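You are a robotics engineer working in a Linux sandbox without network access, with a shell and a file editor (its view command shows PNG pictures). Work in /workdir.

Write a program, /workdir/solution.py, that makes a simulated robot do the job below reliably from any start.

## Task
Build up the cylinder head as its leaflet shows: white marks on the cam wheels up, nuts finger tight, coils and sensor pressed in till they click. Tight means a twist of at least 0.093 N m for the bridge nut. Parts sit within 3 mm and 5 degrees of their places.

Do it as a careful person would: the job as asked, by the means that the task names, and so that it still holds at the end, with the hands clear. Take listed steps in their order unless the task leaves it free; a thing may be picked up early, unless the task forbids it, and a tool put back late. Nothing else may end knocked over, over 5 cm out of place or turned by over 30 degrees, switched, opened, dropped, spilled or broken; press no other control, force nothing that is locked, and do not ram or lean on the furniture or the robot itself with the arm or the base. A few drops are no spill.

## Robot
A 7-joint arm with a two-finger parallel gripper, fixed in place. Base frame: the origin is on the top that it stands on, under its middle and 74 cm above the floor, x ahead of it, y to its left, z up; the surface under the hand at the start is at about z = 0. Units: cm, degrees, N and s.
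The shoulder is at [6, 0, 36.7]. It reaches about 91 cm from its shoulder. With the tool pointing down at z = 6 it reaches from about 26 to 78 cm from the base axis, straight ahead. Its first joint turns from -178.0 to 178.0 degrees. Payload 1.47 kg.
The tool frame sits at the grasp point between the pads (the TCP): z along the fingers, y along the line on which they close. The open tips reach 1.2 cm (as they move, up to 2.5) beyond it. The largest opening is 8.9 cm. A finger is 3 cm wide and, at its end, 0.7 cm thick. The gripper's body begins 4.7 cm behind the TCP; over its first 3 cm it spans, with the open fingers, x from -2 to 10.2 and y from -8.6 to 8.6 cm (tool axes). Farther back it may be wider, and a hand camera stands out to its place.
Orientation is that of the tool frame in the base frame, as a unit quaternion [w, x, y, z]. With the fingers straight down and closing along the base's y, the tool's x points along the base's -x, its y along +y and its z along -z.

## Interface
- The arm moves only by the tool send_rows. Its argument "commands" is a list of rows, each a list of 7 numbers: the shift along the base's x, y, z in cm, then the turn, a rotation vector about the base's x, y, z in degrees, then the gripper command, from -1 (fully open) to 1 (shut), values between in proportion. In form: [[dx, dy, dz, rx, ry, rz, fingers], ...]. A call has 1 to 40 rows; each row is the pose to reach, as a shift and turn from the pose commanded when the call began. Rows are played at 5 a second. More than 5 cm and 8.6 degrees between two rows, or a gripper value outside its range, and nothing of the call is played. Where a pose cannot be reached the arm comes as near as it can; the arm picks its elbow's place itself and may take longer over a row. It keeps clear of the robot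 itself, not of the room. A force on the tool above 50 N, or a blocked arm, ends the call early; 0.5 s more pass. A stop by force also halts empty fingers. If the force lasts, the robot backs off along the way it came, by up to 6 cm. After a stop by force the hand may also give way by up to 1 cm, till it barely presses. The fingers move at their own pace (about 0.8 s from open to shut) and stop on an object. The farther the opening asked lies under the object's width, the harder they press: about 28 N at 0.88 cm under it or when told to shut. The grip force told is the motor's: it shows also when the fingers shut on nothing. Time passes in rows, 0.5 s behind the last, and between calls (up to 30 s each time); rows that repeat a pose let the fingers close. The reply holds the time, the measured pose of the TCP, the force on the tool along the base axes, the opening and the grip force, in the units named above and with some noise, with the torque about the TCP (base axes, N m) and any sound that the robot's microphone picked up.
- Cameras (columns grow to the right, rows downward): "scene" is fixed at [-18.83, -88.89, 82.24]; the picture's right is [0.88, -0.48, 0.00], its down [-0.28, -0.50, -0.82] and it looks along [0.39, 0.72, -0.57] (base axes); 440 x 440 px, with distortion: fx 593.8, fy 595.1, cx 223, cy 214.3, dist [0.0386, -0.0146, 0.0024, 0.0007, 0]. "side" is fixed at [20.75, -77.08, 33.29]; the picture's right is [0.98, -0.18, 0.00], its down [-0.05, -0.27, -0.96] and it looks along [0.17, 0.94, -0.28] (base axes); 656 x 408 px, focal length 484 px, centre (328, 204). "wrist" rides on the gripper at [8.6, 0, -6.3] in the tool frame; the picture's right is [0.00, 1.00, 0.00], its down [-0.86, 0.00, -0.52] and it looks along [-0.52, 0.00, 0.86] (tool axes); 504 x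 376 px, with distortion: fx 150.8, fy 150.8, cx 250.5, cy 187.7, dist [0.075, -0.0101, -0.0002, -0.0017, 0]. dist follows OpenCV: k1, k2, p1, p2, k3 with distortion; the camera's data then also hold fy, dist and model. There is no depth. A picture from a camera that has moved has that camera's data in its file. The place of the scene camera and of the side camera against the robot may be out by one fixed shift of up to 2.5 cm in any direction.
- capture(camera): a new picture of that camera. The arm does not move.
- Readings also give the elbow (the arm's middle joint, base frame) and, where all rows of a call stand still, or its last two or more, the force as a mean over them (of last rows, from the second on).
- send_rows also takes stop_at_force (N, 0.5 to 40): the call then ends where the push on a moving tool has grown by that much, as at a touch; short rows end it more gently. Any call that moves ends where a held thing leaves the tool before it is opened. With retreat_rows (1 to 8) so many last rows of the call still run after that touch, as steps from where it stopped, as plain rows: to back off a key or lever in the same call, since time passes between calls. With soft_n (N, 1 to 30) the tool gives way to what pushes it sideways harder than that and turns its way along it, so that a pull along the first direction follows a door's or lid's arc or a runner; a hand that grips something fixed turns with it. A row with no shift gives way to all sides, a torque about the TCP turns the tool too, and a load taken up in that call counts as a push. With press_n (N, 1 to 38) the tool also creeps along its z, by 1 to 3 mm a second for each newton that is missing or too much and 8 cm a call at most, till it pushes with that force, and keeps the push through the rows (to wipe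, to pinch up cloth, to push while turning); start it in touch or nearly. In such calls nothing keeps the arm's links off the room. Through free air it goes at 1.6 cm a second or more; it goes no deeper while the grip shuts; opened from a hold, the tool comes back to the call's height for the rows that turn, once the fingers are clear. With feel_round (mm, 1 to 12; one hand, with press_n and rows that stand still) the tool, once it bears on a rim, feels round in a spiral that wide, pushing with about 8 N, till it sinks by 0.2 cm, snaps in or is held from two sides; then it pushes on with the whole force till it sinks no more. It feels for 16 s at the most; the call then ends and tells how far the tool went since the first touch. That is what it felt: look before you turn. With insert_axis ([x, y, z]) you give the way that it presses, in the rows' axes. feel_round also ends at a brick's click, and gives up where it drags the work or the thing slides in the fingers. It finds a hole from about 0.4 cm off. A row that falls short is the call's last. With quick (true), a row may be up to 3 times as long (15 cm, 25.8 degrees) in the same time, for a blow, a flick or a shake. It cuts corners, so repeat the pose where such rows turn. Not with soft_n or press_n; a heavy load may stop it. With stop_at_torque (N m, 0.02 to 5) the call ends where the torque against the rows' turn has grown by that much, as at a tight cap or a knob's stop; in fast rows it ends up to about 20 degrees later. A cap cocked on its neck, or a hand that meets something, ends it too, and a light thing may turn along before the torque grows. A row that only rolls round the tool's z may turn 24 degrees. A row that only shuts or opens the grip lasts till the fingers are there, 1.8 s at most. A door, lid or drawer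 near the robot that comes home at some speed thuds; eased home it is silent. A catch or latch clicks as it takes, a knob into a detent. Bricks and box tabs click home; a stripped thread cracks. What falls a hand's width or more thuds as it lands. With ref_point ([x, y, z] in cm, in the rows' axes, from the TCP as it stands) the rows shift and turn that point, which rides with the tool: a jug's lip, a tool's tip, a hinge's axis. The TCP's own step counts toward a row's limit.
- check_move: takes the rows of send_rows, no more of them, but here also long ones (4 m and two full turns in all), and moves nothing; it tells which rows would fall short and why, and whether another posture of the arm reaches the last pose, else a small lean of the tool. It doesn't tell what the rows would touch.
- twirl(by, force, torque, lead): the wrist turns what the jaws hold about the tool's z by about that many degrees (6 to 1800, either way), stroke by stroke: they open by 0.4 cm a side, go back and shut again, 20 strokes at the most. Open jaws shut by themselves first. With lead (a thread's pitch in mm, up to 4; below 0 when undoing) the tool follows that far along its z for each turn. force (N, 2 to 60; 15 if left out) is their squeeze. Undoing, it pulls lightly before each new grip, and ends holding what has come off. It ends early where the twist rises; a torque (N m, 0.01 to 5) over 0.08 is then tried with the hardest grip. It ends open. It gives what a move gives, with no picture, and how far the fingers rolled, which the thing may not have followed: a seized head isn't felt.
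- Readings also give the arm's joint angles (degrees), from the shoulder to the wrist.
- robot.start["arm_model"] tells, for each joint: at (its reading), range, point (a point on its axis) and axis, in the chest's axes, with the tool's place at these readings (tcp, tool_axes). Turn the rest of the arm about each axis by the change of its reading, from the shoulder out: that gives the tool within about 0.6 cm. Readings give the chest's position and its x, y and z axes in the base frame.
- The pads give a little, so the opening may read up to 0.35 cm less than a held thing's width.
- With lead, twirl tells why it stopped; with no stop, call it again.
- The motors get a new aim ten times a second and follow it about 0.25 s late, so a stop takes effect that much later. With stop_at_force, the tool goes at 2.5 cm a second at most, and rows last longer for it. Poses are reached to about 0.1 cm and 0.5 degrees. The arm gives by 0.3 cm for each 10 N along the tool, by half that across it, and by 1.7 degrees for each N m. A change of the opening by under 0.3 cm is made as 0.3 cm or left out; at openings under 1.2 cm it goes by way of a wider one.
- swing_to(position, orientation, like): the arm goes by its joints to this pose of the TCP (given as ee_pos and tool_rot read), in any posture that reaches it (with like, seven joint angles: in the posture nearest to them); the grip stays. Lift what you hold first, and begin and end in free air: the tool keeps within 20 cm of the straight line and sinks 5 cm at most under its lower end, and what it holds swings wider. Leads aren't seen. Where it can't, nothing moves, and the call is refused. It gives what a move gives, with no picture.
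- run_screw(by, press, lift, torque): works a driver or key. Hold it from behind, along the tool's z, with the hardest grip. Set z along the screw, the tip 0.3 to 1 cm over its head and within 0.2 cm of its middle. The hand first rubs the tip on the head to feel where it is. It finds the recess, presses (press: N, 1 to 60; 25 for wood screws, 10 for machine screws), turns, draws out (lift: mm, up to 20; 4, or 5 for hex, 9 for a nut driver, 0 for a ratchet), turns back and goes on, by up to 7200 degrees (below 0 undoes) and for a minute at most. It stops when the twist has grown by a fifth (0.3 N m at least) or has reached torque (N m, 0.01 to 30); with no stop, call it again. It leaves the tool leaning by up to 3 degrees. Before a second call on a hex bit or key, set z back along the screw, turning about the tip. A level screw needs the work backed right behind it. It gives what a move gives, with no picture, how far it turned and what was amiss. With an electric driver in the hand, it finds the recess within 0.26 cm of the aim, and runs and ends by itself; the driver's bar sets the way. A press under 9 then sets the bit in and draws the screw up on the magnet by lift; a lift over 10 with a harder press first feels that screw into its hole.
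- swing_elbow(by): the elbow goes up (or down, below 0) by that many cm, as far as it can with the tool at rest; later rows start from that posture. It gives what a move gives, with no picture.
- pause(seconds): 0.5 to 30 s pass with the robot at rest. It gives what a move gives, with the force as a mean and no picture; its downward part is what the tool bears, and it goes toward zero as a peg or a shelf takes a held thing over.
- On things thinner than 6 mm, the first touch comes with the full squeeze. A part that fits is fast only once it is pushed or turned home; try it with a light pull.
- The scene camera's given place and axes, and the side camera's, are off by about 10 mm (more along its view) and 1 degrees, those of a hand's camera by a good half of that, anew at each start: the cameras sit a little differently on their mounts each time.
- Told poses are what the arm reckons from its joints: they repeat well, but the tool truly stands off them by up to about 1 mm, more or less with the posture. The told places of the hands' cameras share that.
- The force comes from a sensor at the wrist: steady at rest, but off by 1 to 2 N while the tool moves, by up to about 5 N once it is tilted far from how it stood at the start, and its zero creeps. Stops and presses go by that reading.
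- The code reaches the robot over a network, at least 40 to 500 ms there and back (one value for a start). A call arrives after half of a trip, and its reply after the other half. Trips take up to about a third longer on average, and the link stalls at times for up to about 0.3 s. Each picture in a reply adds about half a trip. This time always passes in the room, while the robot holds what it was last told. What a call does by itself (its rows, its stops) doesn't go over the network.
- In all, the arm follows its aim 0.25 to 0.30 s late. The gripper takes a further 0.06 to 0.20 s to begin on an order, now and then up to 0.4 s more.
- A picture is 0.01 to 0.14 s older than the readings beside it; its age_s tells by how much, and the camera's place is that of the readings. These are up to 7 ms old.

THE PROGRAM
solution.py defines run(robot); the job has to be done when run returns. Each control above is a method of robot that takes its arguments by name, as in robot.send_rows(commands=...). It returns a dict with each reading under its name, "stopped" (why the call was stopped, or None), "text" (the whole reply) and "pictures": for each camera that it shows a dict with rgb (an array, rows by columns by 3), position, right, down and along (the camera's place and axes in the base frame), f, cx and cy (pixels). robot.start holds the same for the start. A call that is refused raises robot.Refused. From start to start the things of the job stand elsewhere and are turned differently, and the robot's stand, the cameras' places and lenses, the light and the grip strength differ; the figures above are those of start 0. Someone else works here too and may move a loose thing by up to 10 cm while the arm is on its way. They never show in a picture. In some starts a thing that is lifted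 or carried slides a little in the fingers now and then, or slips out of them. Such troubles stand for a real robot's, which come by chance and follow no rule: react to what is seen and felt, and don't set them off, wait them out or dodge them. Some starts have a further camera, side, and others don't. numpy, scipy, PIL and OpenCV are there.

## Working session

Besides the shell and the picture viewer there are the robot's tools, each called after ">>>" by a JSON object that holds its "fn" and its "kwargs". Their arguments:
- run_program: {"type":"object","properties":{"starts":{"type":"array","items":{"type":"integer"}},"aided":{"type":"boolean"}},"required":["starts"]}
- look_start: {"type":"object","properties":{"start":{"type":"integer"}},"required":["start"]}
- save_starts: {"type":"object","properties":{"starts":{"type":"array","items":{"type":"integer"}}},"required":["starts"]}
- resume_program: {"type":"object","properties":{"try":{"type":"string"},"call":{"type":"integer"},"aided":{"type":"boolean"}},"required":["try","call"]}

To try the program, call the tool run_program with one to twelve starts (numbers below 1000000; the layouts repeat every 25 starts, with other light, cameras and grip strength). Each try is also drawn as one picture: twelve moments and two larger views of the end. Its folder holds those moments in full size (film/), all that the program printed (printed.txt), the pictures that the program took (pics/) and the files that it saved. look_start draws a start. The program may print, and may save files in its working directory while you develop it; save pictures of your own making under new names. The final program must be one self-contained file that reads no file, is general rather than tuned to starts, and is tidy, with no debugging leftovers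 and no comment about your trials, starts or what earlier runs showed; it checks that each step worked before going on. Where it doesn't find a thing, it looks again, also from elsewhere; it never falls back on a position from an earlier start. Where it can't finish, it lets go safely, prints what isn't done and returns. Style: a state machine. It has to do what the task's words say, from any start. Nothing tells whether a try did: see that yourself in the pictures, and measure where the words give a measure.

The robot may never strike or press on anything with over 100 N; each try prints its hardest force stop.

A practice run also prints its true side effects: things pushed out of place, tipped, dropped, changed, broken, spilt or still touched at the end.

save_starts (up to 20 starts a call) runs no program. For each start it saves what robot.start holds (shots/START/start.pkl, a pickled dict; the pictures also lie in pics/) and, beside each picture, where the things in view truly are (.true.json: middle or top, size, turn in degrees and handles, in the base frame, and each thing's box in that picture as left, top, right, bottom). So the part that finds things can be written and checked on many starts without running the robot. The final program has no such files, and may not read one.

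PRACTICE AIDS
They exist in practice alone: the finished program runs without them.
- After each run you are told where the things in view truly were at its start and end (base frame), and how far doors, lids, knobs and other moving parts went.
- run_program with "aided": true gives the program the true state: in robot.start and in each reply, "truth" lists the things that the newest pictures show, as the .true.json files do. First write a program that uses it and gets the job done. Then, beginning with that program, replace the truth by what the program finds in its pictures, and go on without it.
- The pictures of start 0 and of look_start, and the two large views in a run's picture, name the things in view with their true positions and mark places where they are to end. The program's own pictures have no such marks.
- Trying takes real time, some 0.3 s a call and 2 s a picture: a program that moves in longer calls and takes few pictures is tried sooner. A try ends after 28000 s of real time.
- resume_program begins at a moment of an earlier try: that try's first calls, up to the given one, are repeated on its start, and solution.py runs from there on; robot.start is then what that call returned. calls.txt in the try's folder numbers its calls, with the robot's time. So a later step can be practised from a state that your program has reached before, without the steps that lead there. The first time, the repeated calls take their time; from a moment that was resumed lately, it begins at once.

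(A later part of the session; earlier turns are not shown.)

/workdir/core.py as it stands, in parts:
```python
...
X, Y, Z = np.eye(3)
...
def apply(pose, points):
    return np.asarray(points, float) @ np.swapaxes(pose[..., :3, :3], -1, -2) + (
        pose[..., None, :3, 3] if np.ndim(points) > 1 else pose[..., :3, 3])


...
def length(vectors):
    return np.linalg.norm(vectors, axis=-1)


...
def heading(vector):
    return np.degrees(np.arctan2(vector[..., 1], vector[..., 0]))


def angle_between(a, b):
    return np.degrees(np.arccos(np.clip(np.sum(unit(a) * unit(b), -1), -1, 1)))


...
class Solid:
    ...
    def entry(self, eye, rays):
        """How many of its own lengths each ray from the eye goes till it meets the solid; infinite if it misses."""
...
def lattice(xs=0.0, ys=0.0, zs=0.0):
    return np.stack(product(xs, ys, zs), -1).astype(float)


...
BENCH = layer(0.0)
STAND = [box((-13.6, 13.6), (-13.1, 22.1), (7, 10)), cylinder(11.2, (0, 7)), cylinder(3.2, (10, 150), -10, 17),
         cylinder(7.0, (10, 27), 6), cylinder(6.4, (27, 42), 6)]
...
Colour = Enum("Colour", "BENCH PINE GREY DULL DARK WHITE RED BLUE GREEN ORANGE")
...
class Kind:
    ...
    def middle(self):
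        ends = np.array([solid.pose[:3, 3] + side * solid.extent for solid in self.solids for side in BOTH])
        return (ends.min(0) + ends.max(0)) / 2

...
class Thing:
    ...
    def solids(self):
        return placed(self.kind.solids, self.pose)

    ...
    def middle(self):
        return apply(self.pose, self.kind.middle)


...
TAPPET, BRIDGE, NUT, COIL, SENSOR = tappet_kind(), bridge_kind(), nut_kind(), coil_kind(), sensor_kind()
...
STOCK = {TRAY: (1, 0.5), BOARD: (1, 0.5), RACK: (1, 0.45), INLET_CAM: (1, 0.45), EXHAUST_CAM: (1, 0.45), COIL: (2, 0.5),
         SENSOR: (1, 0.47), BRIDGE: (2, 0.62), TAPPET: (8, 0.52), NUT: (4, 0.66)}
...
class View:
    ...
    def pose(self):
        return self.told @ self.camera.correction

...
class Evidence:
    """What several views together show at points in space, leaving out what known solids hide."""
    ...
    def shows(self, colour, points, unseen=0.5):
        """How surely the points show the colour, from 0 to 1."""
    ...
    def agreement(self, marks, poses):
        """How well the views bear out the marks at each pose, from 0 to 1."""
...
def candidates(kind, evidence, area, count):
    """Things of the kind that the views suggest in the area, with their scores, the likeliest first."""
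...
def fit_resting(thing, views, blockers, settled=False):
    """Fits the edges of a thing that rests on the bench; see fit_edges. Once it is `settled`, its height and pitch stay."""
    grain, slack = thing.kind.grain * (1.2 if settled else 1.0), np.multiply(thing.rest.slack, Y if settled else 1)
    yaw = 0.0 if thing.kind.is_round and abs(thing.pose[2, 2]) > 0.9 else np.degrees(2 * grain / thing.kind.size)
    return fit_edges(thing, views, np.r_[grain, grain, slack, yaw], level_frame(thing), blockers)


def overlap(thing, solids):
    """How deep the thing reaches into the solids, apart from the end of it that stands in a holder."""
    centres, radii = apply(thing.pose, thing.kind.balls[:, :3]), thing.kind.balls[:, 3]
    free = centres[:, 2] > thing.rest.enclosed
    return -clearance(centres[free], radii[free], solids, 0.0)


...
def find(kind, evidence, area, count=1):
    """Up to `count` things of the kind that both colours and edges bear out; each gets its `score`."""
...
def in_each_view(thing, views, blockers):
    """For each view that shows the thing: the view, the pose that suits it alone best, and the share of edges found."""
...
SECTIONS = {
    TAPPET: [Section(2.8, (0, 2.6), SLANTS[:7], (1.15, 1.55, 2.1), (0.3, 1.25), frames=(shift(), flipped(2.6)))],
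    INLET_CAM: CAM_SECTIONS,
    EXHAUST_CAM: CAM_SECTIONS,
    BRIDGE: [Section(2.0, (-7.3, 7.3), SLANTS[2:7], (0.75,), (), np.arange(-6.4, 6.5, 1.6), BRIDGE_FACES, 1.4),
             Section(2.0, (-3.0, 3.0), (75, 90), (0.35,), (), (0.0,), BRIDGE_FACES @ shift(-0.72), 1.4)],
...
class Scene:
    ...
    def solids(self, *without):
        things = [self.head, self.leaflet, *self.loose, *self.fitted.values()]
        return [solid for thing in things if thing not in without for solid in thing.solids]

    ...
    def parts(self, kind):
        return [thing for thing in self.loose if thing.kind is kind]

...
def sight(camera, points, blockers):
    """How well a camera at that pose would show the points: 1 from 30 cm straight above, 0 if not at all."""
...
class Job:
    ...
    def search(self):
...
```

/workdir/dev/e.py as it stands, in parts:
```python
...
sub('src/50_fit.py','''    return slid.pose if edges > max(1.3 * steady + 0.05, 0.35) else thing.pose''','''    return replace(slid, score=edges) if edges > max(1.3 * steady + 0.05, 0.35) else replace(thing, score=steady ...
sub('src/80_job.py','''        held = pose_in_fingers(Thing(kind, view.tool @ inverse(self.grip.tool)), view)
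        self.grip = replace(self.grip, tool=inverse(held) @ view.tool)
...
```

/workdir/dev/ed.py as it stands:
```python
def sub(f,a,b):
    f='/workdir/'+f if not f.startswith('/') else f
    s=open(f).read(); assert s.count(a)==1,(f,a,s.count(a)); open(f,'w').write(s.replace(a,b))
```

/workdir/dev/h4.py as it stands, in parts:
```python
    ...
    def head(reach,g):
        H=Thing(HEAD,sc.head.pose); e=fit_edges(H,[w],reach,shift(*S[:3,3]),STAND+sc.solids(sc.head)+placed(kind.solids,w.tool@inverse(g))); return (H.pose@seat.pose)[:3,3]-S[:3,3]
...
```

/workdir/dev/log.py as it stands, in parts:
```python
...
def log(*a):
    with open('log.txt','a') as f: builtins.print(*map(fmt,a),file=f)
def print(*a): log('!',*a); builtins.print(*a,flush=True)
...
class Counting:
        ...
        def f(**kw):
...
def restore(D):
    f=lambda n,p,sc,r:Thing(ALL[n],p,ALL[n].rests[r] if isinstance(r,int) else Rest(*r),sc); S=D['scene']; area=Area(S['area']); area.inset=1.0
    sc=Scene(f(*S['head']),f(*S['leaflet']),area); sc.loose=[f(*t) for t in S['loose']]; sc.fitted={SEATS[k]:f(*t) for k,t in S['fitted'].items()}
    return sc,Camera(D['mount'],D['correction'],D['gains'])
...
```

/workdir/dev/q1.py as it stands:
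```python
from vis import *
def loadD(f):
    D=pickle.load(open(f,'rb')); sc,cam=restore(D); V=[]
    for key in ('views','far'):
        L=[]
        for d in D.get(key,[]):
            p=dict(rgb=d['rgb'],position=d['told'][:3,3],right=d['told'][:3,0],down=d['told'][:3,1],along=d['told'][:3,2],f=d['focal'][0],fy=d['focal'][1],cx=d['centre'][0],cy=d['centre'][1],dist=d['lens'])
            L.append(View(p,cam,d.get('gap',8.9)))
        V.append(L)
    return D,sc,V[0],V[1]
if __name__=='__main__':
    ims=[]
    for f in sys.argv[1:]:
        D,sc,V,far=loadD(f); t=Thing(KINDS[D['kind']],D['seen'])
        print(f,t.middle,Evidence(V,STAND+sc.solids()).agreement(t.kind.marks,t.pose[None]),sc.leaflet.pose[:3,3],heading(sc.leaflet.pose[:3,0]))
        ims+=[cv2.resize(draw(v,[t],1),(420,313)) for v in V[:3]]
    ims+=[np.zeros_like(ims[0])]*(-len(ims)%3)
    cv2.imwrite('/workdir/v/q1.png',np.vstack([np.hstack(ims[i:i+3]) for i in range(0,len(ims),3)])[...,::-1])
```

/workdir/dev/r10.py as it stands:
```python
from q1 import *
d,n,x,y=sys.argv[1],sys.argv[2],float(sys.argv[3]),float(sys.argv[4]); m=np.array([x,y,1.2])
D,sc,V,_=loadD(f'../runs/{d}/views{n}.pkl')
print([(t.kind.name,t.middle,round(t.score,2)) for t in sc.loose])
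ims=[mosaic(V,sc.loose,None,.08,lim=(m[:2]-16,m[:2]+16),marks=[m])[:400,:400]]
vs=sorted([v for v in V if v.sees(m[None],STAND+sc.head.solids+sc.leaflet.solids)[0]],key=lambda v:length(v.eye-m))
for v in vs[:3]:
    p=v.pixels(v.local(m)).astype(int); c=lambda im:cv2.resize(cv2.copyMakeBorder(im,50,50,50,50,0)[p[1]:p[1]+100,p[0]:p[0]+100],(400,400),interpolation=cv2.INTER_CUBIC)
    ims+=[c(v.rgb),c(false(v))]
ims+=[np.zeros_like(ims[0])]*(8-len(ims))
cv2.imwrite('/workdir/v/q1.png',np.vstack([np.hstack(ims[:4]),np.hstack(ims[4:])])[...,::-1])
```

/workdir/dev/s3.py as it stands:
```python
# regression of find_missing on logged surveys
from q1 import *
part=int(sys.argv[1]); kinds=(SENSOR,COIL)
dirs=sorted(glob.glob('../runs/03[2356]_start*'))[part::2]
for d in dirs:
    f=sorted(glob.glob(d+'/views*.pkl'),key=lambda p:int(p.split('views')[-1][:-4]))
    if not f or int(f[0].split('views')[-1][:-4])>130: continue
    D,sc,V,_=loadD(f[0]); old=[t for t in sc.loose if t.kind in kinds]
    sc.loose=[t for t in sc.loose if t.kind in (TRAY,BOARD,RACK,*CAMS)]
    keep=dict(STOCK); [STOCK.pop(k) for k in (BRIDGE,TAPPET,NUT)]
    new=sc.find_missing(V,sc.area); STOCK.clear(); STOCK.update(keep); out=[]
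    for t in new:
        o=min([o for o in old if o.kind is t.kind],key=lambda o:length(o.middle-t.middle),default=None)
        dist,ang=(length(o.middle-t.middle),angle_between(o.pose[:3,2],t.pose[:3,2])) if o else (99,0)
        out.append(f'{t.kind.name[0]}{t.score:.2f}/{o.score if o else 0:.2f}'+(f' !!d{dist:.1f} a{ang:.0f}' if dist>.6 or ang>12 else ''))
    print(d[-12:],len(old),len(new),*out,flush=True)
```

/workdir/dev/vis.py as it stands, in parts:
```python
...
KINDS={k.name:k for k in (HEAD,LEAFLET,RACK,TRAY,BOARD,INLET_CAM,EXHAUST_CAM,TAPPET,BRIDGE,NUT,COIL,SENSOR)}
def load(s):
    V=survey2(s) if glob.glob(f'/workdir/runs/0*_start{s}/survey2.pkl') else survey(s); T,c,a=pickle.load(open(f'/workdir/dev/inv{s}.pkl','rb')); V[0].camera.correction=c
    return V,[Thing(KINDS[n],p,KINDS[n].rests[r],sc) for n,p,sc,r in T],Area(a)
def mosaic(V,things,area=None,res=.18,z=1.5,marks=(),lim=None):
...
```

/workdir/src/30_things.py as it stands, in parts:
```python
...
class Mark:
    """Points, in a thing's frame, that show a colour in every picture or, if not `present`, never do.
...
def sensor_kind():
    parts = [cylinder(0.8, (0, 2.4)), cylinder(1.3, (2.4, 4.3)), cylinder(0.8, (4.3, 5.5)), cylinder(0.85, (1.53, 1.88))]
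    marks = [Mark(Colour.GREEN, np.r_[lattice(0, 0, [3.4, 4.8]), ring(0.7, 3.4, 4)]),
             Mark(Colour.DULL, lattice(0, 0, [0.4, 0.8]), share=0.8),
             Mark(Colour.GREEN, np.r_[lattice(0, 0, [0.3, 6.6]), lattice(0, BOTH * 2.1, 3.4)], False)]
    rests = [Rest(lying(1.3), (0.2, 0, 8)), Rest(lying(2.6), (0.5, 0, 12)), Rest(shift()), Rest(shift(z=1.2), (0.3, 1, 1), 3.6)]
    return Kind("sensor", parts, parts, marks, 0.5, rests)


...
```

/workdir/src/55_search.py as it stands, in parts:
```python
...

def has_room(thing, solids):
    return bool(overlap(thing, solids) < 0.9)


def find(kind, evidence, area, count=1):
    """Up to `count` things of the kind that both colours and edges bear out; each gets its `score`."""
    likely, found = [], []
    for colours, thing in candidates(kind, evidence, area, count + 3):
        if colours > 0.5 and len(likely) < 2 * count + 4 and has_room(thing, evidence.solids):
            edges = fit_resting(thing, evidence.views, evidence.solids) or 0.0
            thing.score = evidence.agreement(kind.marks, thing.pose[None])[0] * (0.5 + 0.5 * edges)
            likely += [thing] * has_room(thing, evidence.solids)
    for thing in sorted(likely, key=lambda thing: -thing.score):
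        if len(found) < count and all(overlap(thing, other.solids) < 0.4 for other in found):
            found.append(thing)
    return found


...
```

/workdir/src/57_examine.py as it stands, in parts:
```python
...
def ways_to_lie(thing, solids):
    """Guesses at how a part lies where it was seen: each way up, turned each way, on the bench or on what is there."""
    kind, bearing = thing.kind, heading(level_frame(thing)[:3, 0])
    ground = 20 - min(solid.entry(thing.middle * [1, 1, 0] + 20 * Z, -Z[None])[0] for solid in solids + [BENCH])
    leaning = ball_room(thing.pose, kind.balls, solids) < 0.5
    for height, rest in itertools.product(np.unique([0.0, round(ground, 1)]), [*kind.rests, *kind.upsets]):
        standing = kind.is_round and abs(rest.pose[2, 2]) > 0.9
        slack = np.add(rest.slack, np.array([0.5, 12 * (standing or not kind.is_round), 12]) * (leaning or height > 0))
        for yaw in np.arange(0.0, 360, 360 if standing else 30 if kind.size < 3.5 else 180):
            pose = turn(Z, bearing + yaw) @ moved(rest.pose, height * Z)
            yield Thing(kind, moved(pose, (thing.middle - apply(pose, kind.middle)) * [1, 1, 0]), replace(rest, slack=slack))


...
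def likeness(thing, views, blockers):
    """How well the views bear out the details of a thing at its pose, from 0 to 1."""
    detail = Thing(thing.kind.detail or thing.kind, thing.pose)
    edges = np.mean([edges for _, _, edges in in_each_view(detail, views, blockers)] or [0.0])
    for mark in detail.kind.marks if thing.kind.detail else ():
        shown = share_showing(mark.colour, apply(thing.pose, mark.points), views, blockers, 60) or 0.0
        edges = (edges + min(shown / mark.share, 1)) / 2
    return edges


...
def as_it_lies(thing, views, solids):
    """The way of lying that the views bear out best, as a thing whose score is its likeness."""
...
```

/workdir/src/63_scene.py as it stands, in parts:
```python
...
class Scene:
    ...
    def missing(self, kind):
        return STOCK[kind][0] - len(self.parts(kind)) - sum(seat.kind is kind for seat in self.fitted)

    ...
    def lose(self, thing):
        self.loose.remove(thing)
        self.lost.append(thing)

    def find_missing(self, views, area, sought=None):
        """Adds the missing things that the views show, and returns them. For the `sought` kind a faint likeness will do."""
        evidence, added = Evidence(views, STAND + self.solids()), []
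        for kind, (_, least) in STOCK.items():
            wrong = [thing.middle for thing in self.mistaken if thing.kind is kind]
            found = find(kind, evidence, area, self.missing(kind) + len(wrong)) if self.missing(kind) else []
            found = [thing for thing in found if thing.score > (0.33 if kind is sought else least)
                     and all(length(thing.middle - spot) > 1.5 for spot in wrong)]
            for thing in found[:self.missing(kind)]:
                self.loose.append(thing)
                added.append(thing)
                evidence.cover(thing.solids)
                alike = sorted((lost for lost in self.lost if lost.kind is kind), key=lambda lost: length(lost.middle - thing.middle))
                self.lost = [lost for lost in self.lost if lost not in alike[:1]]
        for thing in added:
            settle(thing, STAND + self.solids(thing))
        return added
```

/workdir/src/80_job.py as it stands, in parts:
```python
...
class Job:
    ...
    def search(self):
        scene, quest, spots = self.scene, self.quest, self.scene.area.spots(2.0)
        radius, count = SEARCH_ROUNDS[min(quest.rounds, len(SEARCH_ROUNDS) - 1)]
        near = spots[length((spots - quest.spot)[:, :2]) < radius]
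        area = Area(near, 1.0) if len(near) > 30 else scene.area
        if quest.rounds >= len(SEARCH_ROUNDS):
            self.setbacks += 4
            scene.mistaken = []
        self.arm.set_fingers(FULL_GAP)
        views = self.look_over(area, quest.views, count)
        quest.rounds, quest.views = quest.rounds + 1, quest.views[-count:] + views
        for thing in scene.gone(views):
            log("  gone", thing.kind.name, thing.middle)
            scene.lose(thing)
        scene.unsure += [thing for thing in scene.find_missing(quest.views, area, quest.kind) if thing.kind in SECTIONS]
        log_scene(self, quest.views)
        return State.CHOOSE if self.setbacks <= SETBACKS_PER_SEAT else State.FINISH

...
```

```bash
cd /workdir/dev; export OMP_NUM_THREADS=1; cat > s4.py <<'EOF'
from q1 import *
ims=[]
for r in sys.argv[1:]:
    d=glob.glob(f'../runs/03[2356]_start{r}')[0]; f=sorted(glob.glob(d+'/views*.pkl'),key=lambda p:int(p.split('views')[-1][:-4]))
    D,sc,V,_=loadD(f[0]); s=sc.parts(SENSOR)[0]; m=s.middle
    ev=Evidence(V,STAND+sc.solids(s,*sc.parts(COIL),*sc.parts(BRIDGE),*sc.parts(TAPPET),*sc.parts(NUT)))
    print(r,[(t.kind.name,t.middle,round(t.score,2)) for t in sc.loose if t.kind in (COIL,SENSOR)],[(c.name,ev.shows(c,apply(s.pose,lattice(0,0,[.4,.8,1.7])))) for c in (Colour.GREY,Colour.DULL,Colour.DARK,Colour.WHITE)])
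    print([ (round(t.score,2),t.middle) for t in find(COIL,ev,sc.area,3)])
    ims.append(mosaic(V,sc.loose,None,.08,lim=(m[:2]-16,m[:2]+16),marks=[m])[:400,:400])
cv2.imwrite('/workdir/v/q1.png',np.hstack(ims)[...,::-1])
EOF
python3 s4.py 62 74 66 83
```

```text
62 [('sensor', array([47.82,  0.59,  1.34]), np.float64(0.69)), ('coil', array([ 17.24, -18.58,   1.91]), np.float64(0.78)), ('coil', array([41.54, 21.56,  1.38]), np.float64(0.75))] [('GREY', array([0.93, 0.84, 0.36])), ('DULL', array([0.31, 0.17, 0.01])), ('DARK', array([0.03, 0.03, 0.04])), ('WHITE', array([0.01, 0.01, 0.01]))]
[(np.float64(0.75), array([41.54, 21.56,  1.38]))]
74 [('sensor', array([ 49.71, -14.48,   1.3 ]), np.float64(0.66)), ('coil', array([37.23, -2.53,  1.3 ]), np.float64(0.76)), ('coil', array([47.47, -5.  ,  1.32]), np.float64(0.66))] [('GREY', array([0.85, 0.93, 0.03])), ('DULL', array([0.13, 0.15, 0.03])), ('DARK', array([0.01, 0.03, 0.14])), ('WHITE', array([0.01, 0.01, 0.01]))]
[(np.float64(0.76), array([37.23, -2.53,  1.3 ])), (np.float64(0.66), array([47.47, -5.01,  1.32])), (np.float64(0.15), array([-4.64, 76.57,  8.67]))]
66 [('sensor', array([ 49.94, -24.44,   1.31]), np.float64(0.68)), ('coil', array([41.19, -9.77,  1.34]), np.float64(0.8)), ('coil', array([ 46.93, -38.88,   1.37]), np.float64(0.78))] [('GREY', array([0.81, 0.9 , 0.23])), ('DULL', array([0.43, 0.49, 0.12])), ('DARK', array([0.4 , 0.28, 0.03])), ('WHITE', array([0.01, 0.01, 0.01]))]
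[(np.float64(0.8), array([41.19, -9.77,  1.34])), (np.float64(0.78), array([ 46.93, -38.89,   1.37])), (np.float64(0.37), array([ 8.23, 70.18,  8.05]))]
83 [('sensor', array([ 33.1 , -23.24,   1.3 ]), np.float64(0.7)), ('coil', array([ 42.58, -12.58,   6.8 ]), np.float64(0.64)), ('coil', array([ 45.88, -29.82,   6.8 ]), np.float64(0.52))] [('GREY', array([0.64, 0.71, 0.12])), ('DULL', array([0.39, 0.37, 0.12])), ('DARK', array([0.39, 0.18, 0.3 ])), ('WHITE', array([0.  , 0.02, 0.  ]))]
[(np.float64(0.64), array([ 42.59, -12.6 ,   6.8 ])), (np.float64(0.52), array([ 45.88, -29.79,   7.05])), (np.float64(0.4), array([ 7.35, 70.98,  7.83]))]
```

View /workdir/v/q1.png

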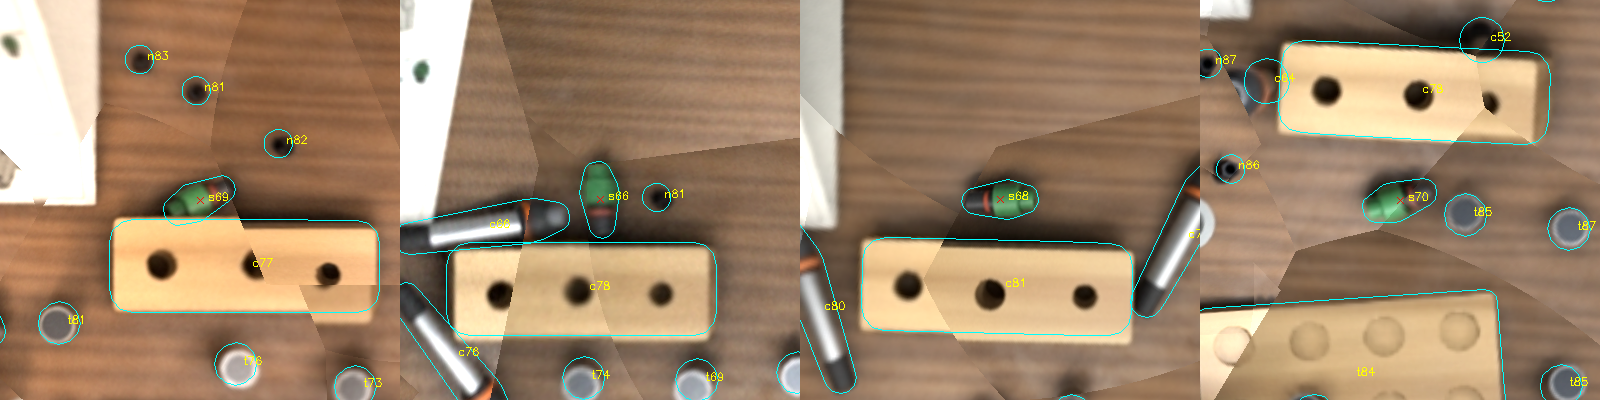

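```bash
cd /workdir/dev; export OMP_NUM_THREADS=1; python3 - <<'EOF'
from ed import sub
sub('src/30_things.py','Mark(Colour.DULL, lattice(0, 0, [0.4, 0.8]), share=0.8),','Mark(Colour.GREY, lattice(0, 0, [0.4, 0.8])),')
EOF
cd ..; ./build.sh dev/log.py; cd dev; grep -n -A8 '^STAND' ../src/20_robot.py; python3 - <<'EOF'
from q1 import *
d=glob.glob(f'../runs/032_start62')[0]; f=sorted(glob.glob(d+'/views*.pkl'),key=lambda p:int(p.split('views')[-1][:-4]))
D,sc,V,_=loadD(f[0]); c=sc.parts(COIL)[0]; m=c.middle
ev=Evidence(V,STAND+sc.solids(*sc.parts(SENSOR),*sc.parts(COIL),*sc.parts(BRIDGE),*sc.parts(TAPPET),*sc.parts(NUT)))
print(overlap(c,ev.solids),[round(overlap(c,[s]),2) for s in STAND],ev.agreement(COIL.marks,c.pose[None]),angle_between(c.pose[:3,2],Z))
for s,t in candidates(COIL,ev,sc.area,5)[:6]:
    a=overlap(t,ev.solids); m0=t.middle; e=fit_resting(t,V,ev.solids); print(round(s,2),m0,round(a,2),t.middle,e,round(overlap(t,ev.solids),2),ev.agreement(COIL.marks,t.pose[None]))
import os; os.system(f'python3 r10.py 032_start62 {f[0].split("views")[-1][:-4]} {m[0]} {m[1]} >/dev/null')
EOF
```

```text
2904 solution.py
24:STAND = [box((-13.6, 13.6), (-13.1, 22.1), (7, 10)), cylinder(11.2, (0, 7)), cylinder(3.2, (10, 150), -10, 17),
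25-         cylinder(7.0, (10, 27), 6), cylinder(6.4, (27, 42), 6)]
26-
27-# Balls (x, y, z, radius) on the links, by the number of the joint that carries them.
28-LINK_BALLS = {
29-    1: [(0, 0, 0, 5.6), (0, 5, 0, 5.6), (0, 9, 0, 5.4)],
30-    2: [(0, 9.5, 5, 4.8), (0, 9, 11.5, 4.8), (0, 4.5, 12, 4.8), (0, 0, 12, 4.8), (0, 0, 18, 4.8), (1.5, 0, 24, 5)],
31-    4: [(0, 0, 0, 5.2), (0, -4, 0, 5), (0, -8, 0, 4.8), (-4, -8, 1, 4.4), (-7.75, -7, 3, 4.4), (-7.75, -3, 6, 4.4),
32-        (-7.75, 0, 10, 4.4), (-7.75, 0, 16, 4.4)],
0.11808266267980039 [np.float64(-0.0), np.float64(-0.0), np.float64(-0.0), np.float64(-0.0), np.float64(-0.0)] [0.95] 94.8944977027043
0.99 [41.6  21.35  1.4 ] -0.0 [41.54 21.56  1.38] 0.5502958742178232 -0.0 [0.96]
0.99 [41.35 21.9   1.41] -0.0 [41.54 21.56  1.38] 0.5475204713201025 -0.0 [0.96]
0.9 [ 17.27 -18.66   1.64] 0.92 [ 17.23 -18.59   1.92] 0.6381879038145802 0.11 [0.95]
0.66 [43.48 17.29  1.41] 1.83 [43.41 17.57  1.53] 0.25104628996126704 1.59 [0.63]
0.64 [36.24 73.94  7.81] 1.41 [36.83 73.83  7.36] 0.1465352246473673 1.09 [0.56]
0.62 [37.73 22.06  1.32] 0.8 [37.59 21.73  1.54] 0.2969348227284359 0.97 [0.58]
```

View /workdir/v/q1.png

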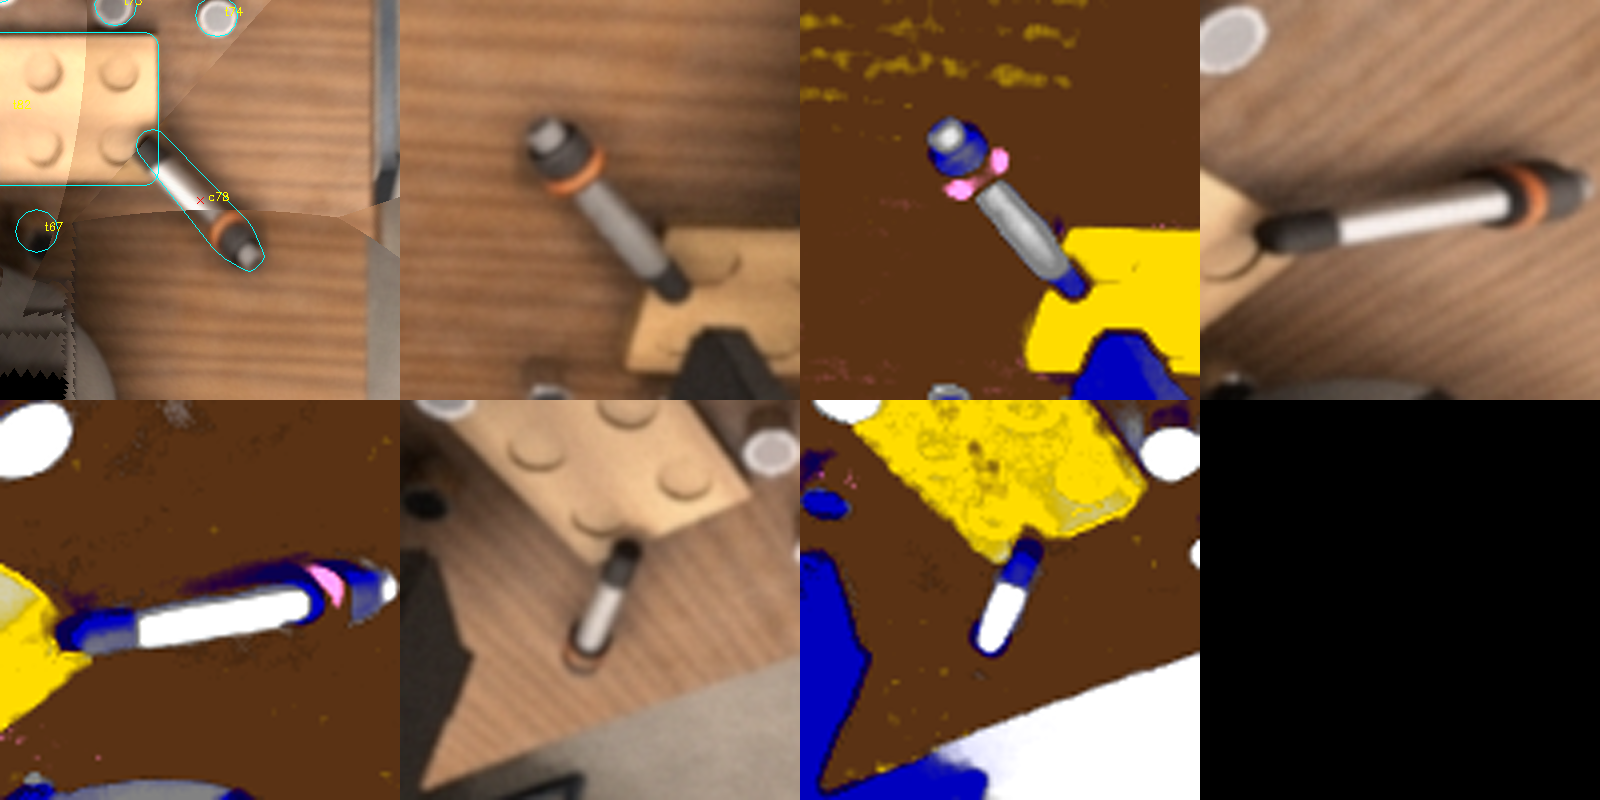

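```bash
cd /workdir/dev; export OMP_NUM_THREADS=1; python3 - <<'EOF'
from ed import sub
sub('src/55_search.py','''def has_room(thing, solids):
    return bool(overlap(thing, solids) < 0.9)''','''def has_room(thing, solids, leeway=0.9):
    return bool(overlap(thing, solids) < leeway)''')
sub('src/55_search.py','len(likely) < 2 * count + 4 and has_room(thing, evidence.solids):','len(likely) < 2 * count + 4 and has_room(thing, evidence.solids, 1.6):')
sub('src/63_scene.py','''    def find_missing(self, views, area, sought=None):
        """Adds the missing things that the views show, and returns them. For the `sought` kind a faint likeness will do."""
        evidence, added = Evidence(views, STAND + self.solids()), []
        for kind, (_, least) in STOCK.items():
''','''    def reconsider(self, views, kind):
        """Gives up parts that are thought to lie where the views clearly show one of the kind."""
        self.mistaken = []
        others = [thing for thing in self.loose if thing.kind in SECTIONS and thing.kind is not kind and not thing.examined]
        for found in find(kind, Evidence(views, STAND + self.solids(*others)), self.area, max(self.missing(kind), 0)):
            for other in others:
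                if found.score > max(STOCK[kind][1], other.score - 0.05) and other in self.loose and not has_room(found, other.solids, 0.5):
                    self.lose(other)

    def find_missing(self, views, area, sought=None):
        """Adds the missing things that the views show, and returns them. For the `sought` kind a faint likeness will do."""
        evidence, added = Evidence(views, STAND + self.solids()), []
        for kind, (_, least) in STOCK.items():
''')
sub('src/80_job.py','''            scene.mistaken = []
''','''            scene.reconsider(quest.views, quest.kind)
''')
EOF
cd ..; ./build.sh dev/log.py; cd dev; (python3 s3.py 0 > /tmp/a0.txt 2>&1 & python3 s3.py 1 > /tmp/a1.txt 2>&1; wait); cat /tmp/a0.txt /tmp/a1.txt | awk '$2!=$3 || /!!/'; grep -nE '^!|plan push|examined|first|pushed|plan 1[01]' ../runs/036_start102/log.txt | cut -c1-170; cat r5.py
```

```text
2913 solution.py
036_start117 3 4 c0.49/0.00 !!d99.0 a0 c0.69/0.69 c0.67/0.66 s0.62/0.62
/036_start73 2 3 c0.75/0.75 c0.72/0.75 !!d19.0 a126 s0.64/0.65 !!d1.0 a38
152:  plan push bridge [17.79 11.80 1.07] [23.3 14.47 1.12] [0.00 7.00 0.00] 35 4.04 
156:  pushed [-0.02 0.01 0.16] [0.20 -0.20 1.10] stopped in row 13: the force on the tool changed by as much as was asked; the commanded pose now lies on the row's line, 
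157:! push: the bridge was pushed out, to be gripped
164:  first 0.00 0.00 [-0.11 0.11 0.00]
165:  examined bridge 3 tilt 0.00 score 0.85 [17.78 11.78 1.07] T[0.02 0.02 0.03]t0
167:  plan push bridge [17.78 11.78 1.07] [20.5 13.61 2.15] [-1.15 2.77 -0.60] 50 4.56 top
171:  pushed [-1.12 2.71 -0.39] [0.50 -1.40 4.10] None
172:! push: the bridge was pushed out, to be gripped
179:  first 0.00 0.00 [-0.10 0.05 0.00]
180:  examined bridge 2 tilt 90.00 score 0.07 [16.97 13.56 0.98] T[0.23 0.14 0.12]t0
181:! examine: no bridge is where one seemed to be
237:  plan 10 bridge [20.3 47.4 1.07]  1.13 w 2.00 lean 0 0
261:  first 91.73 0.14 [0.26 0.15 -0.13]
262:  examined bridge 3 tilt 173.87 score 0.51 [38.5 41.1 1.18] T[-11.29 -28.7 9.52]t0
263:! examine: no bridge is where one seemed to be
270:  first 89.65 0.35 [0.31 -0.15 0.10]
271:  examined bridge 2 tilt 98.02 score 0.64 [20.2 10.71 13.17] T[7.02 1.69 -2.47]t0
273:  plan 11 bridge [20.2 10.71 13.17] STAGE t35 h0.5 6.47 w 2.00 lean 12 55
276:! pick: the bridge is not where it was
292:  first 0.00 0.00 [0.05 0.14 0.00]
293:  examined bridge 2 tilt 0.00 score 0.00 [17.22 13.71 1.07] T[-0.02 -0.01 0.03]t0
294:! examine: no bridge is where one seemed to be
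310:  first 0.00 0.00 [0.02 0.13 0.00]
311:  examined bridge 2 tilt 0.00 score 0.00 [17.22 13.71 1.07] T[-0.02 -0.01 0.03]t0
312:! examine: no bridge is where one seemed to be
328:  first 0.00 0.00 [0.01 0.10 0.00]
329:  examined bridge 2 tilt 0.00 score 0.00 [17.22 13.71 1.07] T[-0.02 -0.01 0.03]t0
330:! examine: no bridge is where one seemed to be
345:! Not done: not fitted: bridge, nut, nut, nut, nut, coil, coil, sensor
from q1 import *
import re as _re
for d in sorted(glob.glob('../runs/03[23]_start*')):
    L=[l for l in open(d+'/log.txt') if 'examined' in l]
    for f,l in zip(sorted(glob.glob(d+'/exam*.pkl'),key=lambda f:int(f.split('exam')[-1][:-4])),L):
        D,sc,V,far=loadD(f); k=KINDS[D['kind']]; t=Thing(k,D['seen'],k.rests[0]); sc.leaflet.pose=sc.leaflet.pose@shift(.3,.4)
        me=min(sc.parts(k),key=lambda x:length(x.middle-t.middle)); S=STAND+sc.solids(me)
        m=_re.search(r'score (\S+).*?(T\[.*)?$',l.strip())
        print(f[8:].replace('_start','/').replace('.pkl',''),k.name[:6],len(V),'tilt%3.0f'%angle_between(t.pose[:3,2],Z),'like',m.group(1),'col %.2f'%Evidence(V or far,S).agreement(k.marks,t.pose[None])[0],'ov %.2f'%overlap(t,S),(m.group(2) or '')[:22])
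```

```bash
cd /workdir/dev; export OMP_NUM_THREADS=1; cat > r5.py <<'EOF'
from q1 import *
import re as _re
for d in sorted(glob.glob('../runs/03[2356]_start*')):
    L=[l for l in open(d+'/log.txt') if 'examined' in l]
    for f,l in zip(sorted(glob.glob(d+'/exam*.pkl'),key=lambda f:int(f.split('exam')[-1][:-4])),L):
        D,sc,V,far=loadD(f); k=KINDS[D['kind']]; t=Thing(k,D['seen'],k.rests[0])
        me=min(sc.parts(k),key=lambda x:length(x.middle-t.middle)); S=STAND+sc.solids(me); V=V or far
        m=_re.search(r'score (\S+).*?(T\[.*)?$',l.strip()); e=np.mean([e for _,_,e in in_each_view(t,V,S)] or [0]); c=Evidence(V,S).agreement(k.marks,t.pose[None])[0]
        err=length(np.array([float(x) for x in m.group(2)[2:].split(']')[0].split()])) if m.group(2) else -1
        like=float(m.group(1))
        if like*c<.33 or e*c<.33 or err>1 or t.middle[2]>3: print(f[8:].replace('_start','/').replace('.pkl','').replace('exam',''),k.name[:4],len(V),'t%3.0f'%angle_between(t.pose[:3,2],Z),'z%.1f'%t.middle[2],'like',like,'edg %.2f'%e,'col %.2f'%c,'ov %.1f'%overlap(t,S),'err %.1f'%err)
EOF
python3 r5.py
```

```text
032/61/637 tapp 5 t 90 z1.4 like 0.54 edg 0.44 col 0.71 ov -0.0 err 0.1
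032/62/687 tapp 5 t 90 z1.4 like 0.44 edg 0.36 col 0.71 ov -0.0 err 0.1
033/76/1801 coil 5 t  0 z6.8 like 0.69 edg 0.68 col 0.57 ov -0.0 err -1.0
033/80/743 brid 5 t180 z1.1 like 0.14 edg 0.24 col 0.38 ov -0.0 err 9.8
033/80/798 brid 3 t175 z1.4 like 0.72 edg 0.60 col 0.45 ov 1.3 err 38.0
033/80/930 brid 4 t  4 z1.5 like 0.74 edg 0.48 col 0.54 ov 1.3 err 21.8
033/80/997 brid 4 t175 z1.4 like 0.8 edg 0.67 col 0.45 ov 1.3 err 21.7
033/80/1062 brid 3 t176 z1.6 like 0.76 edg 0.63 col 0.44 ov 1.4 err 23.6
033/80/1104 brid 3 t171 z1.1 like 0.71 edg 0.61 col 0.44 ov 1.6 err 30.7
033/80/1152 brid 8 t171 z1.5 like 0.61 edg 0.46 col 0.45 ov 1.4 err 21.9
033/80/1219 brid 3 t176 z0.5 like 0.8 edg 0.66 col 0.47 ov 1.6 err 22.6
033/82/598 tapp 5 t 90 z1.4 like 0.42 edg 0.39 col 0.64 ov -0.0 err 0.2
033/82/1324 nut 5 t  0 z0.7 like 0.63 edg 0.63 col 0.75 ov -0.0 err 61.2
033/82/1743 nut 4 t 97 z0.7 like 0.62 edg 0.48 col 0.60 ov -0.0 err 17.8
033/82/2020 nut 5 t  0 z0.7 like 0.65 edg 0.65 col 0.75 ov -0.0 err 26.2
033/83/1651 coil 5 t  0 z7.1 like 0.62 edg 0.62 col 0.60 ov -0.0 err -1.0
033/83/1790 coil 5 t  0 z7.1 like 0.6 edg 0.60 col 0.70 ov -0.0 err -1.0
033/84/543 tapp 5 t 90 z1.4 like 0.49 edg 0.45 col 0.70 ov -0.0 err 0.1
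036/102/583 brid 2 t 90 z1.0 like 0.07 edg 0.59 col 0.68 ov -0.0 err 0.3
036/102/939 brid 3 t174 z1.2 like 0.51 edg 0.17 col 0.11 ov 0.5 err 32.3
036/102/981 brid 2 t 98 z13.2 like 0.64 edg 0.53 col 0.42 ov 0.1 err 7.6
036/102/1147 brid 2 t  0 z1.1 like 0.0 edg 0.80 col 0.83 ov -0.0 err 0.0
036/102/1308 brid 2 t  0 z1.1 like 0.0 edg 0.82 col 0.83 ov -0.0 err 0.0
036/102/1466 brid 2 t  0 z1.1 like 0.0 edg 0.82 col 0.83 ov -0.0 err 0.0
036/105/1424 nut 4 t  4 z0.6 like 0.65 edg 0.65 col 0.79 ov -0.0 err 28.1
036/105/1489 nut 5 t  3 z0.6 like 0.67 edg 0.67 col 0.77 ov -0.0 err 28.0
036/105/1541 nut 4 t  4 z0.6 like 0.64 edg 0.64 col 0.73 ov -0.0 err 28.1
036/105/1592 nut 4 t  4 z0.6 like 0.64 edg 0.64 col 0.75 ov -0.0 err 28.1
036/117/712 tapp 5 t180 z1.3 like 0.62 edg 0.62 col 0.43 ov -0.0 err 0.0
036/117/818 tapp 5 t 90 z1.4 like 0.35 edg 0.35 col 0.79 ov -0.0 err 0.2
036/71/592 tapp 2 t  0 z1.3 like 0.18 edg 0.18 col 0.76 ov 0.7 err 15.0
036/71/602 tapp 6 t 90 z1.4 like 0.31 edg 0.34 col 0.04 ov 0.4 err 17.5
036/71/613 tapp 6 t  0 z1.3 like 0.22 edg 0.22 col 0.67 ov 0.6 err 15.5
036/71/631 tapp 2 t180 z1.3 like 0.12 edg 0.08 col 0.26 ov 0.7 err 15.7
036/71/674 tapp 5 t 89 z1.5 like 0.49 edg 0.47 col 0.57 ov 0.3 err 0.2
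036/71/856 tapp 4 t 90 z1.4 like 0.48 edg 0.48 col 0.68 ov -0.0 err 0.1
036/73/2054 coil 2 t  4 z8.7 like 0.28 edg 0.28 col 0.53 ov 1.2 err -1.0
036/73/2234 coil 5 t  0 z7.8 like 0.04 edg 0.04 col 0.05 ov -0.0 err -1.0
036/73/2269 coil 2 t  1 z6.8 like 0.26 edg 0.26 col 0.31 ov 1.7 err -1.0
```

```bash
cd /workdir/dev; export OMP_NUM_THREADS=1; python3 - <<'EOF'
from ed import sub
sub('src/57_examine.py','''    ground = 20 - min(solid.entry(thing.middle * [1, 1, 0] + 20 * Z, -Z[None])[0] for solid in solids + [BENCH])
''','''    ground = 20 - min(solid.entry(thing.middle * [1, 1, 0] + 20 * Z, -Z[None])[0] for solid in solids + [BENCH] if not solid.round)
''')
sub('src/57_examine.py','''    """How well the views bear out the details of a thing at its pose, from 0 to 1."""
    detail = Thing(thing.kind.detail or thing.kind, thing.pose)
    edges = np.mean([edges for _, _, edges in in_each_view(detail, views, blockers)] or [0.0])
''','''    """How well the views bear out the details of a thing at its pose, from 0 to 1; less if only its outline is in sight."""
    detail = Thing(thing.kind.detail or thing.kind, thing.pose)
    edges = np.mean([edges for _, _, edges in in_each_view(detail, views, blockers)]
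                    or [0.6 * edges for _, _, edges in in_each_view(thing, views, blockers)] or [0.0])
''')
EOF
cd ..; ./build.sh dev/log.py; cd dev; grep -n '^BENCH' ../src/*.py; python3 - <<'EOF'
from q1 import *
for r,k in ((102,BRIDGE),(109,SENSOR),(105,NUT),(105,SENSOR)):
    d=f'../runs/036_start{r}'; f=sorted(glob.glob(d+'/views*.pkl'),key=lambda p:int(p.split('views')[-1][:-4]))
    D=pickle.load(open(f[0],'rb')); sc,_=restore(D); print(r,[t.middle for t in sc.parts(k)],sc.head.middle,heading(sc.head.pose[:3,0]))
for n in (583,981,1147):
    D,sc,V,far=loadD(f'../runs/036_start102/exam{n}.pkl'); t=Thing(BRIDGE,D['pose'],BRIDGE.rests[0]); me=min(sc.parts(BRIDGE),key=lambda x:length(x.middle-t.middle))
    s=as_it_lies(t,V,sc.solids(me)); print(n,s.middle,angle_between(s.pose[:3,2],Z),s.score,Evidence(V,STAND+sc.solids(me)).agreement(BRIDGE.marks,s.pose[None]))
EOF
grep -nE '^!|plan push|examined|pushed|plan 18' ../runs/036_start109/log.txt | cut -c1-170; grep -nE '^!|plan push|examined|pushed|plan 1[2-5]' ../runs/036_start105/log.txt | cut -c1-170; cat r7.py q4.py
```

```text
2914 solution.py
../src/20_robot.py:23:BENCH = layer(0.0)
../src/40_view.py:7:BENCH_COLOUR = np.array([1.27, 1.0, 0.79])
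102 [array([20.28, 47.4 ,  1.07]), array([17.79, 11.8 ,  1.07])] [35.17  4.4   6.25] -44.97629479138186
109 [array([18.51, 12.7 ,  1.3 ])] [27.94 23.22  6.25] -90.0396070484186
105 [array([59.53,  5.55,  0.68]), array([ 51.54, -14.74,   0.68]), array([25.9 , 12.57,  0.68]), array([35.81, -5.  ,  0.68])] [28.04 28.3   6.25] -89.98234668583511
105 [array([33.69, -5.59,  1.18])] [28.04 28.3   6.25] -89.98234668583511
583 [17.13 13.69  1.07] 0.0 0.529993952219971 [0.82]
981 [20.13 10.88  0.74] 95.51905062661399 0.13810642439493515 [0.53]
1147 [17.22 13.71  1.07] 0.0 0.47847626525770104 [0.83]
147:! pick: the tappet is not where it was
157:  examined tappet 5 tilt 0.00 score 0.74 [-6.77 35.6 1.30] T[0.07 0.02 0.00]t0
177:  plan push sensor [18.51 12.70 1.30] [17.09 14.04 2.10] [2.12 -2.12 -0.60] 65 4.84 top
180:! push: the sensor is not where it was
188:  examined sensor 2 tilt 90.00 score 0.63 [18.57 12.72 1.30] 
583:  plan push sensor [18.57 12.72 1.30] [20.8 11.17 1.30] [-3.70 1.53 0.00] 65 3.74 
587:  pushed [-3.67 1.52 -0.02] [-0.10 0.10 0.10] None
588:! push: the sensor was pushed out, to be gripped
596:  examined sensor 2 tilt 90.00 score 0.61 [16.56 14.59 1.30] 
598:  plan push sensor [16.56 14.59 1.30] [17.85 12.87 2.10] [2.12 -2.12 -0.60] 65 4.84 top
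602:  pushed [2.19 -2.07 -1.37] [-0.10 0.50 0.00] None
603:! push: the sensor was pushed out, to be gripped
611:  examined sensor 2 tilt 90.00 score 0.66 [16.59 14.48 1.30] 
613:! choose: the sensor cannot be taken to its seat
621:  examined sensor 2 tilt 90.00 score 0.64 [16.58 14.54 1.30] 
623:! choose: the sensor cannot be taken to its seat
631:  examined sensor 2 tilt 90.00 score 0.66 [16.58 14.59 1.30] 
633:! choose: the sensor cannot be taken to its seat
641:  examined sensor 2 tilt 90.00 score 0.64 [16.59 14.49 1.30] 
643:! choose: the sensor cannot be taken to its seat
645:! Not done: not fitted: sensor
139:! pick: the tappet is out of reach
255:  plan 12 nut [51.5 -14.74 0.68]  1.13 w 1.40 lean 0 0
315:  plan 13 nut [25.9 12.57 0.68]  1.88 w 1.40 lean 0 0
369:  plan 14 nut [59.5 5.55 0.68]  4.65 w 1.40 lean 15 15
440:! choose: the nut cannot be taken to its seat
448:  examined nut 4 tilt 3.83 score 0.65 [35.8 -4.96 0.60] T[-1.20 25.5 11.80]t0
450:! choose: the nut cannot be taken to its seat
458:  examined nut 5 tilt 3.31 score 0.67 [35.8 -4.94 0.58] T[-1.17 25.4 11.82]t0
460:! choose: the nut cannot be taken to its seat
468:  examined nut 4 tilt 4.35 score 0.64 [35.8 -4.96 0.58] T[-1.21 25.5 11.82]t0
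470:! choose: the nut cannot be taken to its seat
478:  examined nut 4 tilt 3.59 score 0.64 [35.8 -4.95 0.61] T[-1.20 25.5 11.79]t0
480:! choose: the nut cannot be taken to its seat
482:! Not done: not fitted: nut, coil, coil, sensor
from vis import *
from q4 import drag_states
def solve(sc,fn,most=6):
    out=[]
    for step in range(most):
        t0=time.time(); p=fn(); dt=time.time()-t0
        if not isinstance(p,Push):
            out.append(('OK '+p.thing.kind.name if p else 'NONE')+(' stage' if p and p.stage else '')+' %.0fs'%dt); return p is not None,out
        sc.pushes.append(p); d=unit(p.stroke*[1,1,0]); h0=heading(lying_axis(p.thing))
        p.thing.pose=pushed(p.thing,p.contact[None],(p.stroke*[.8,.8,0] if p.by_top else p.stroke-d)[None])[-1,0]
        out.append(f'{"top" if p.by_top else "push"} {p.thing.kind.name} c{p.contact} s{p.stroke[:2]} lean{angle_between(p.visit.tool[:3,2],-Z):.0f} -> {p.thing.middle[:2]} turn{wrap(heading(lying_axis(p.thing))-h0):.0f} {dt:.0f}s')
    return False,out
if __name__=='__main__':
  for d,n,sc,seat,t in drag_states():
    sc.loose=[x for x in sc.loose if x.kind is not t.kind or x is t]; p0=t.pose
    ok,out=solve(sc,lambda:plan_for(sc,seat,False)); print(d,t.kind.name,ok); print('   '+'\n   '.join(out))
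    t.pose=p0; sc.pushes=[]; sc.fitted={s:x for s,x in sc.fitted.items() if s.kind is TAPPET}
    ok,out=solve(sc,lambda:clearing_step(sc)); print('  early:'); print('   '+'\n   '.join(out))
from vis import *
import re as _re
def drag_states():
    for d in ('033_start77','033_start76','032_start63','032_start67','033_start84','032_start66'):
        L=open(f'../runs/{d}/log.txt').read().split('\n')
        i=[k for k,l in enumerate(L) if 'plan drag' in l][0]; n=_re.search(r'#(\d+)',L[i-1]).group(1)
        D=pickle.load(open(f'../runs/{d}/state{n}.pkl','rb')); sc,cam=restore(D)
        seat=next(s for s in SEATS if s not in sc.fitted); m=np.array(_re.search(r'\[(.*?)\]',L[i]).group(1).split(),float)
        yield d,n,sc,seat,min(sc.parts(seat.kind),key=lambda t:length(t.middle-m))
if __name__=='__main__':
  for d,n,sc,seat,t in drag_states():
    for label,ign in (('now',()),('no cams',[x for x in sc.fitted.values() if x.kind in CAMS or x.kind in (BRIDGE,COIL,NUT)])):
        P=source_place(sc,t,*ign); rows=[]; cnt=dict(ch=0,hand=0,post=0,empty=0,loaded=0); best=-9
        for g in grips_of(t.kind):
            parts=P.choices(g)
            if not len(parts): continue
            cnt['ch']+=1; tools=parts@g.tool
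            r=np.minimum(hand_room(tools,g.width+NARROW,P.obstacles+[BENCH]),hand_room(tools,g.width,P.obstacles)); best=max(best,r.max())
            if r.max()<=0: continue
            cnt['hand']+=1; tools=tools[r>0]; j,c=best_postures(tools,P.obstacles+[BENCH],load_of(t.kind,g))
            if not np.isfinite(c).any(): continue
            cnt['post']+=1; k=np.argmin(c)
            if not P.lane(tools[k],j[k],g.width+NARROW,NO_LOAD): continue
            cnt['empty']+=1
            if P.lane(tools[k],j[k],g.width,load_of(t.kind,g)): cnt['loaded']+=1
        print(d,n,t.kind.name,t.middle,round(heading(lying_axis(t))),label,cnt,'best hand %.2f'%best,'head',sc.head.pose[:2,3],round(heading(sc.head.pose[:3,0])))
```

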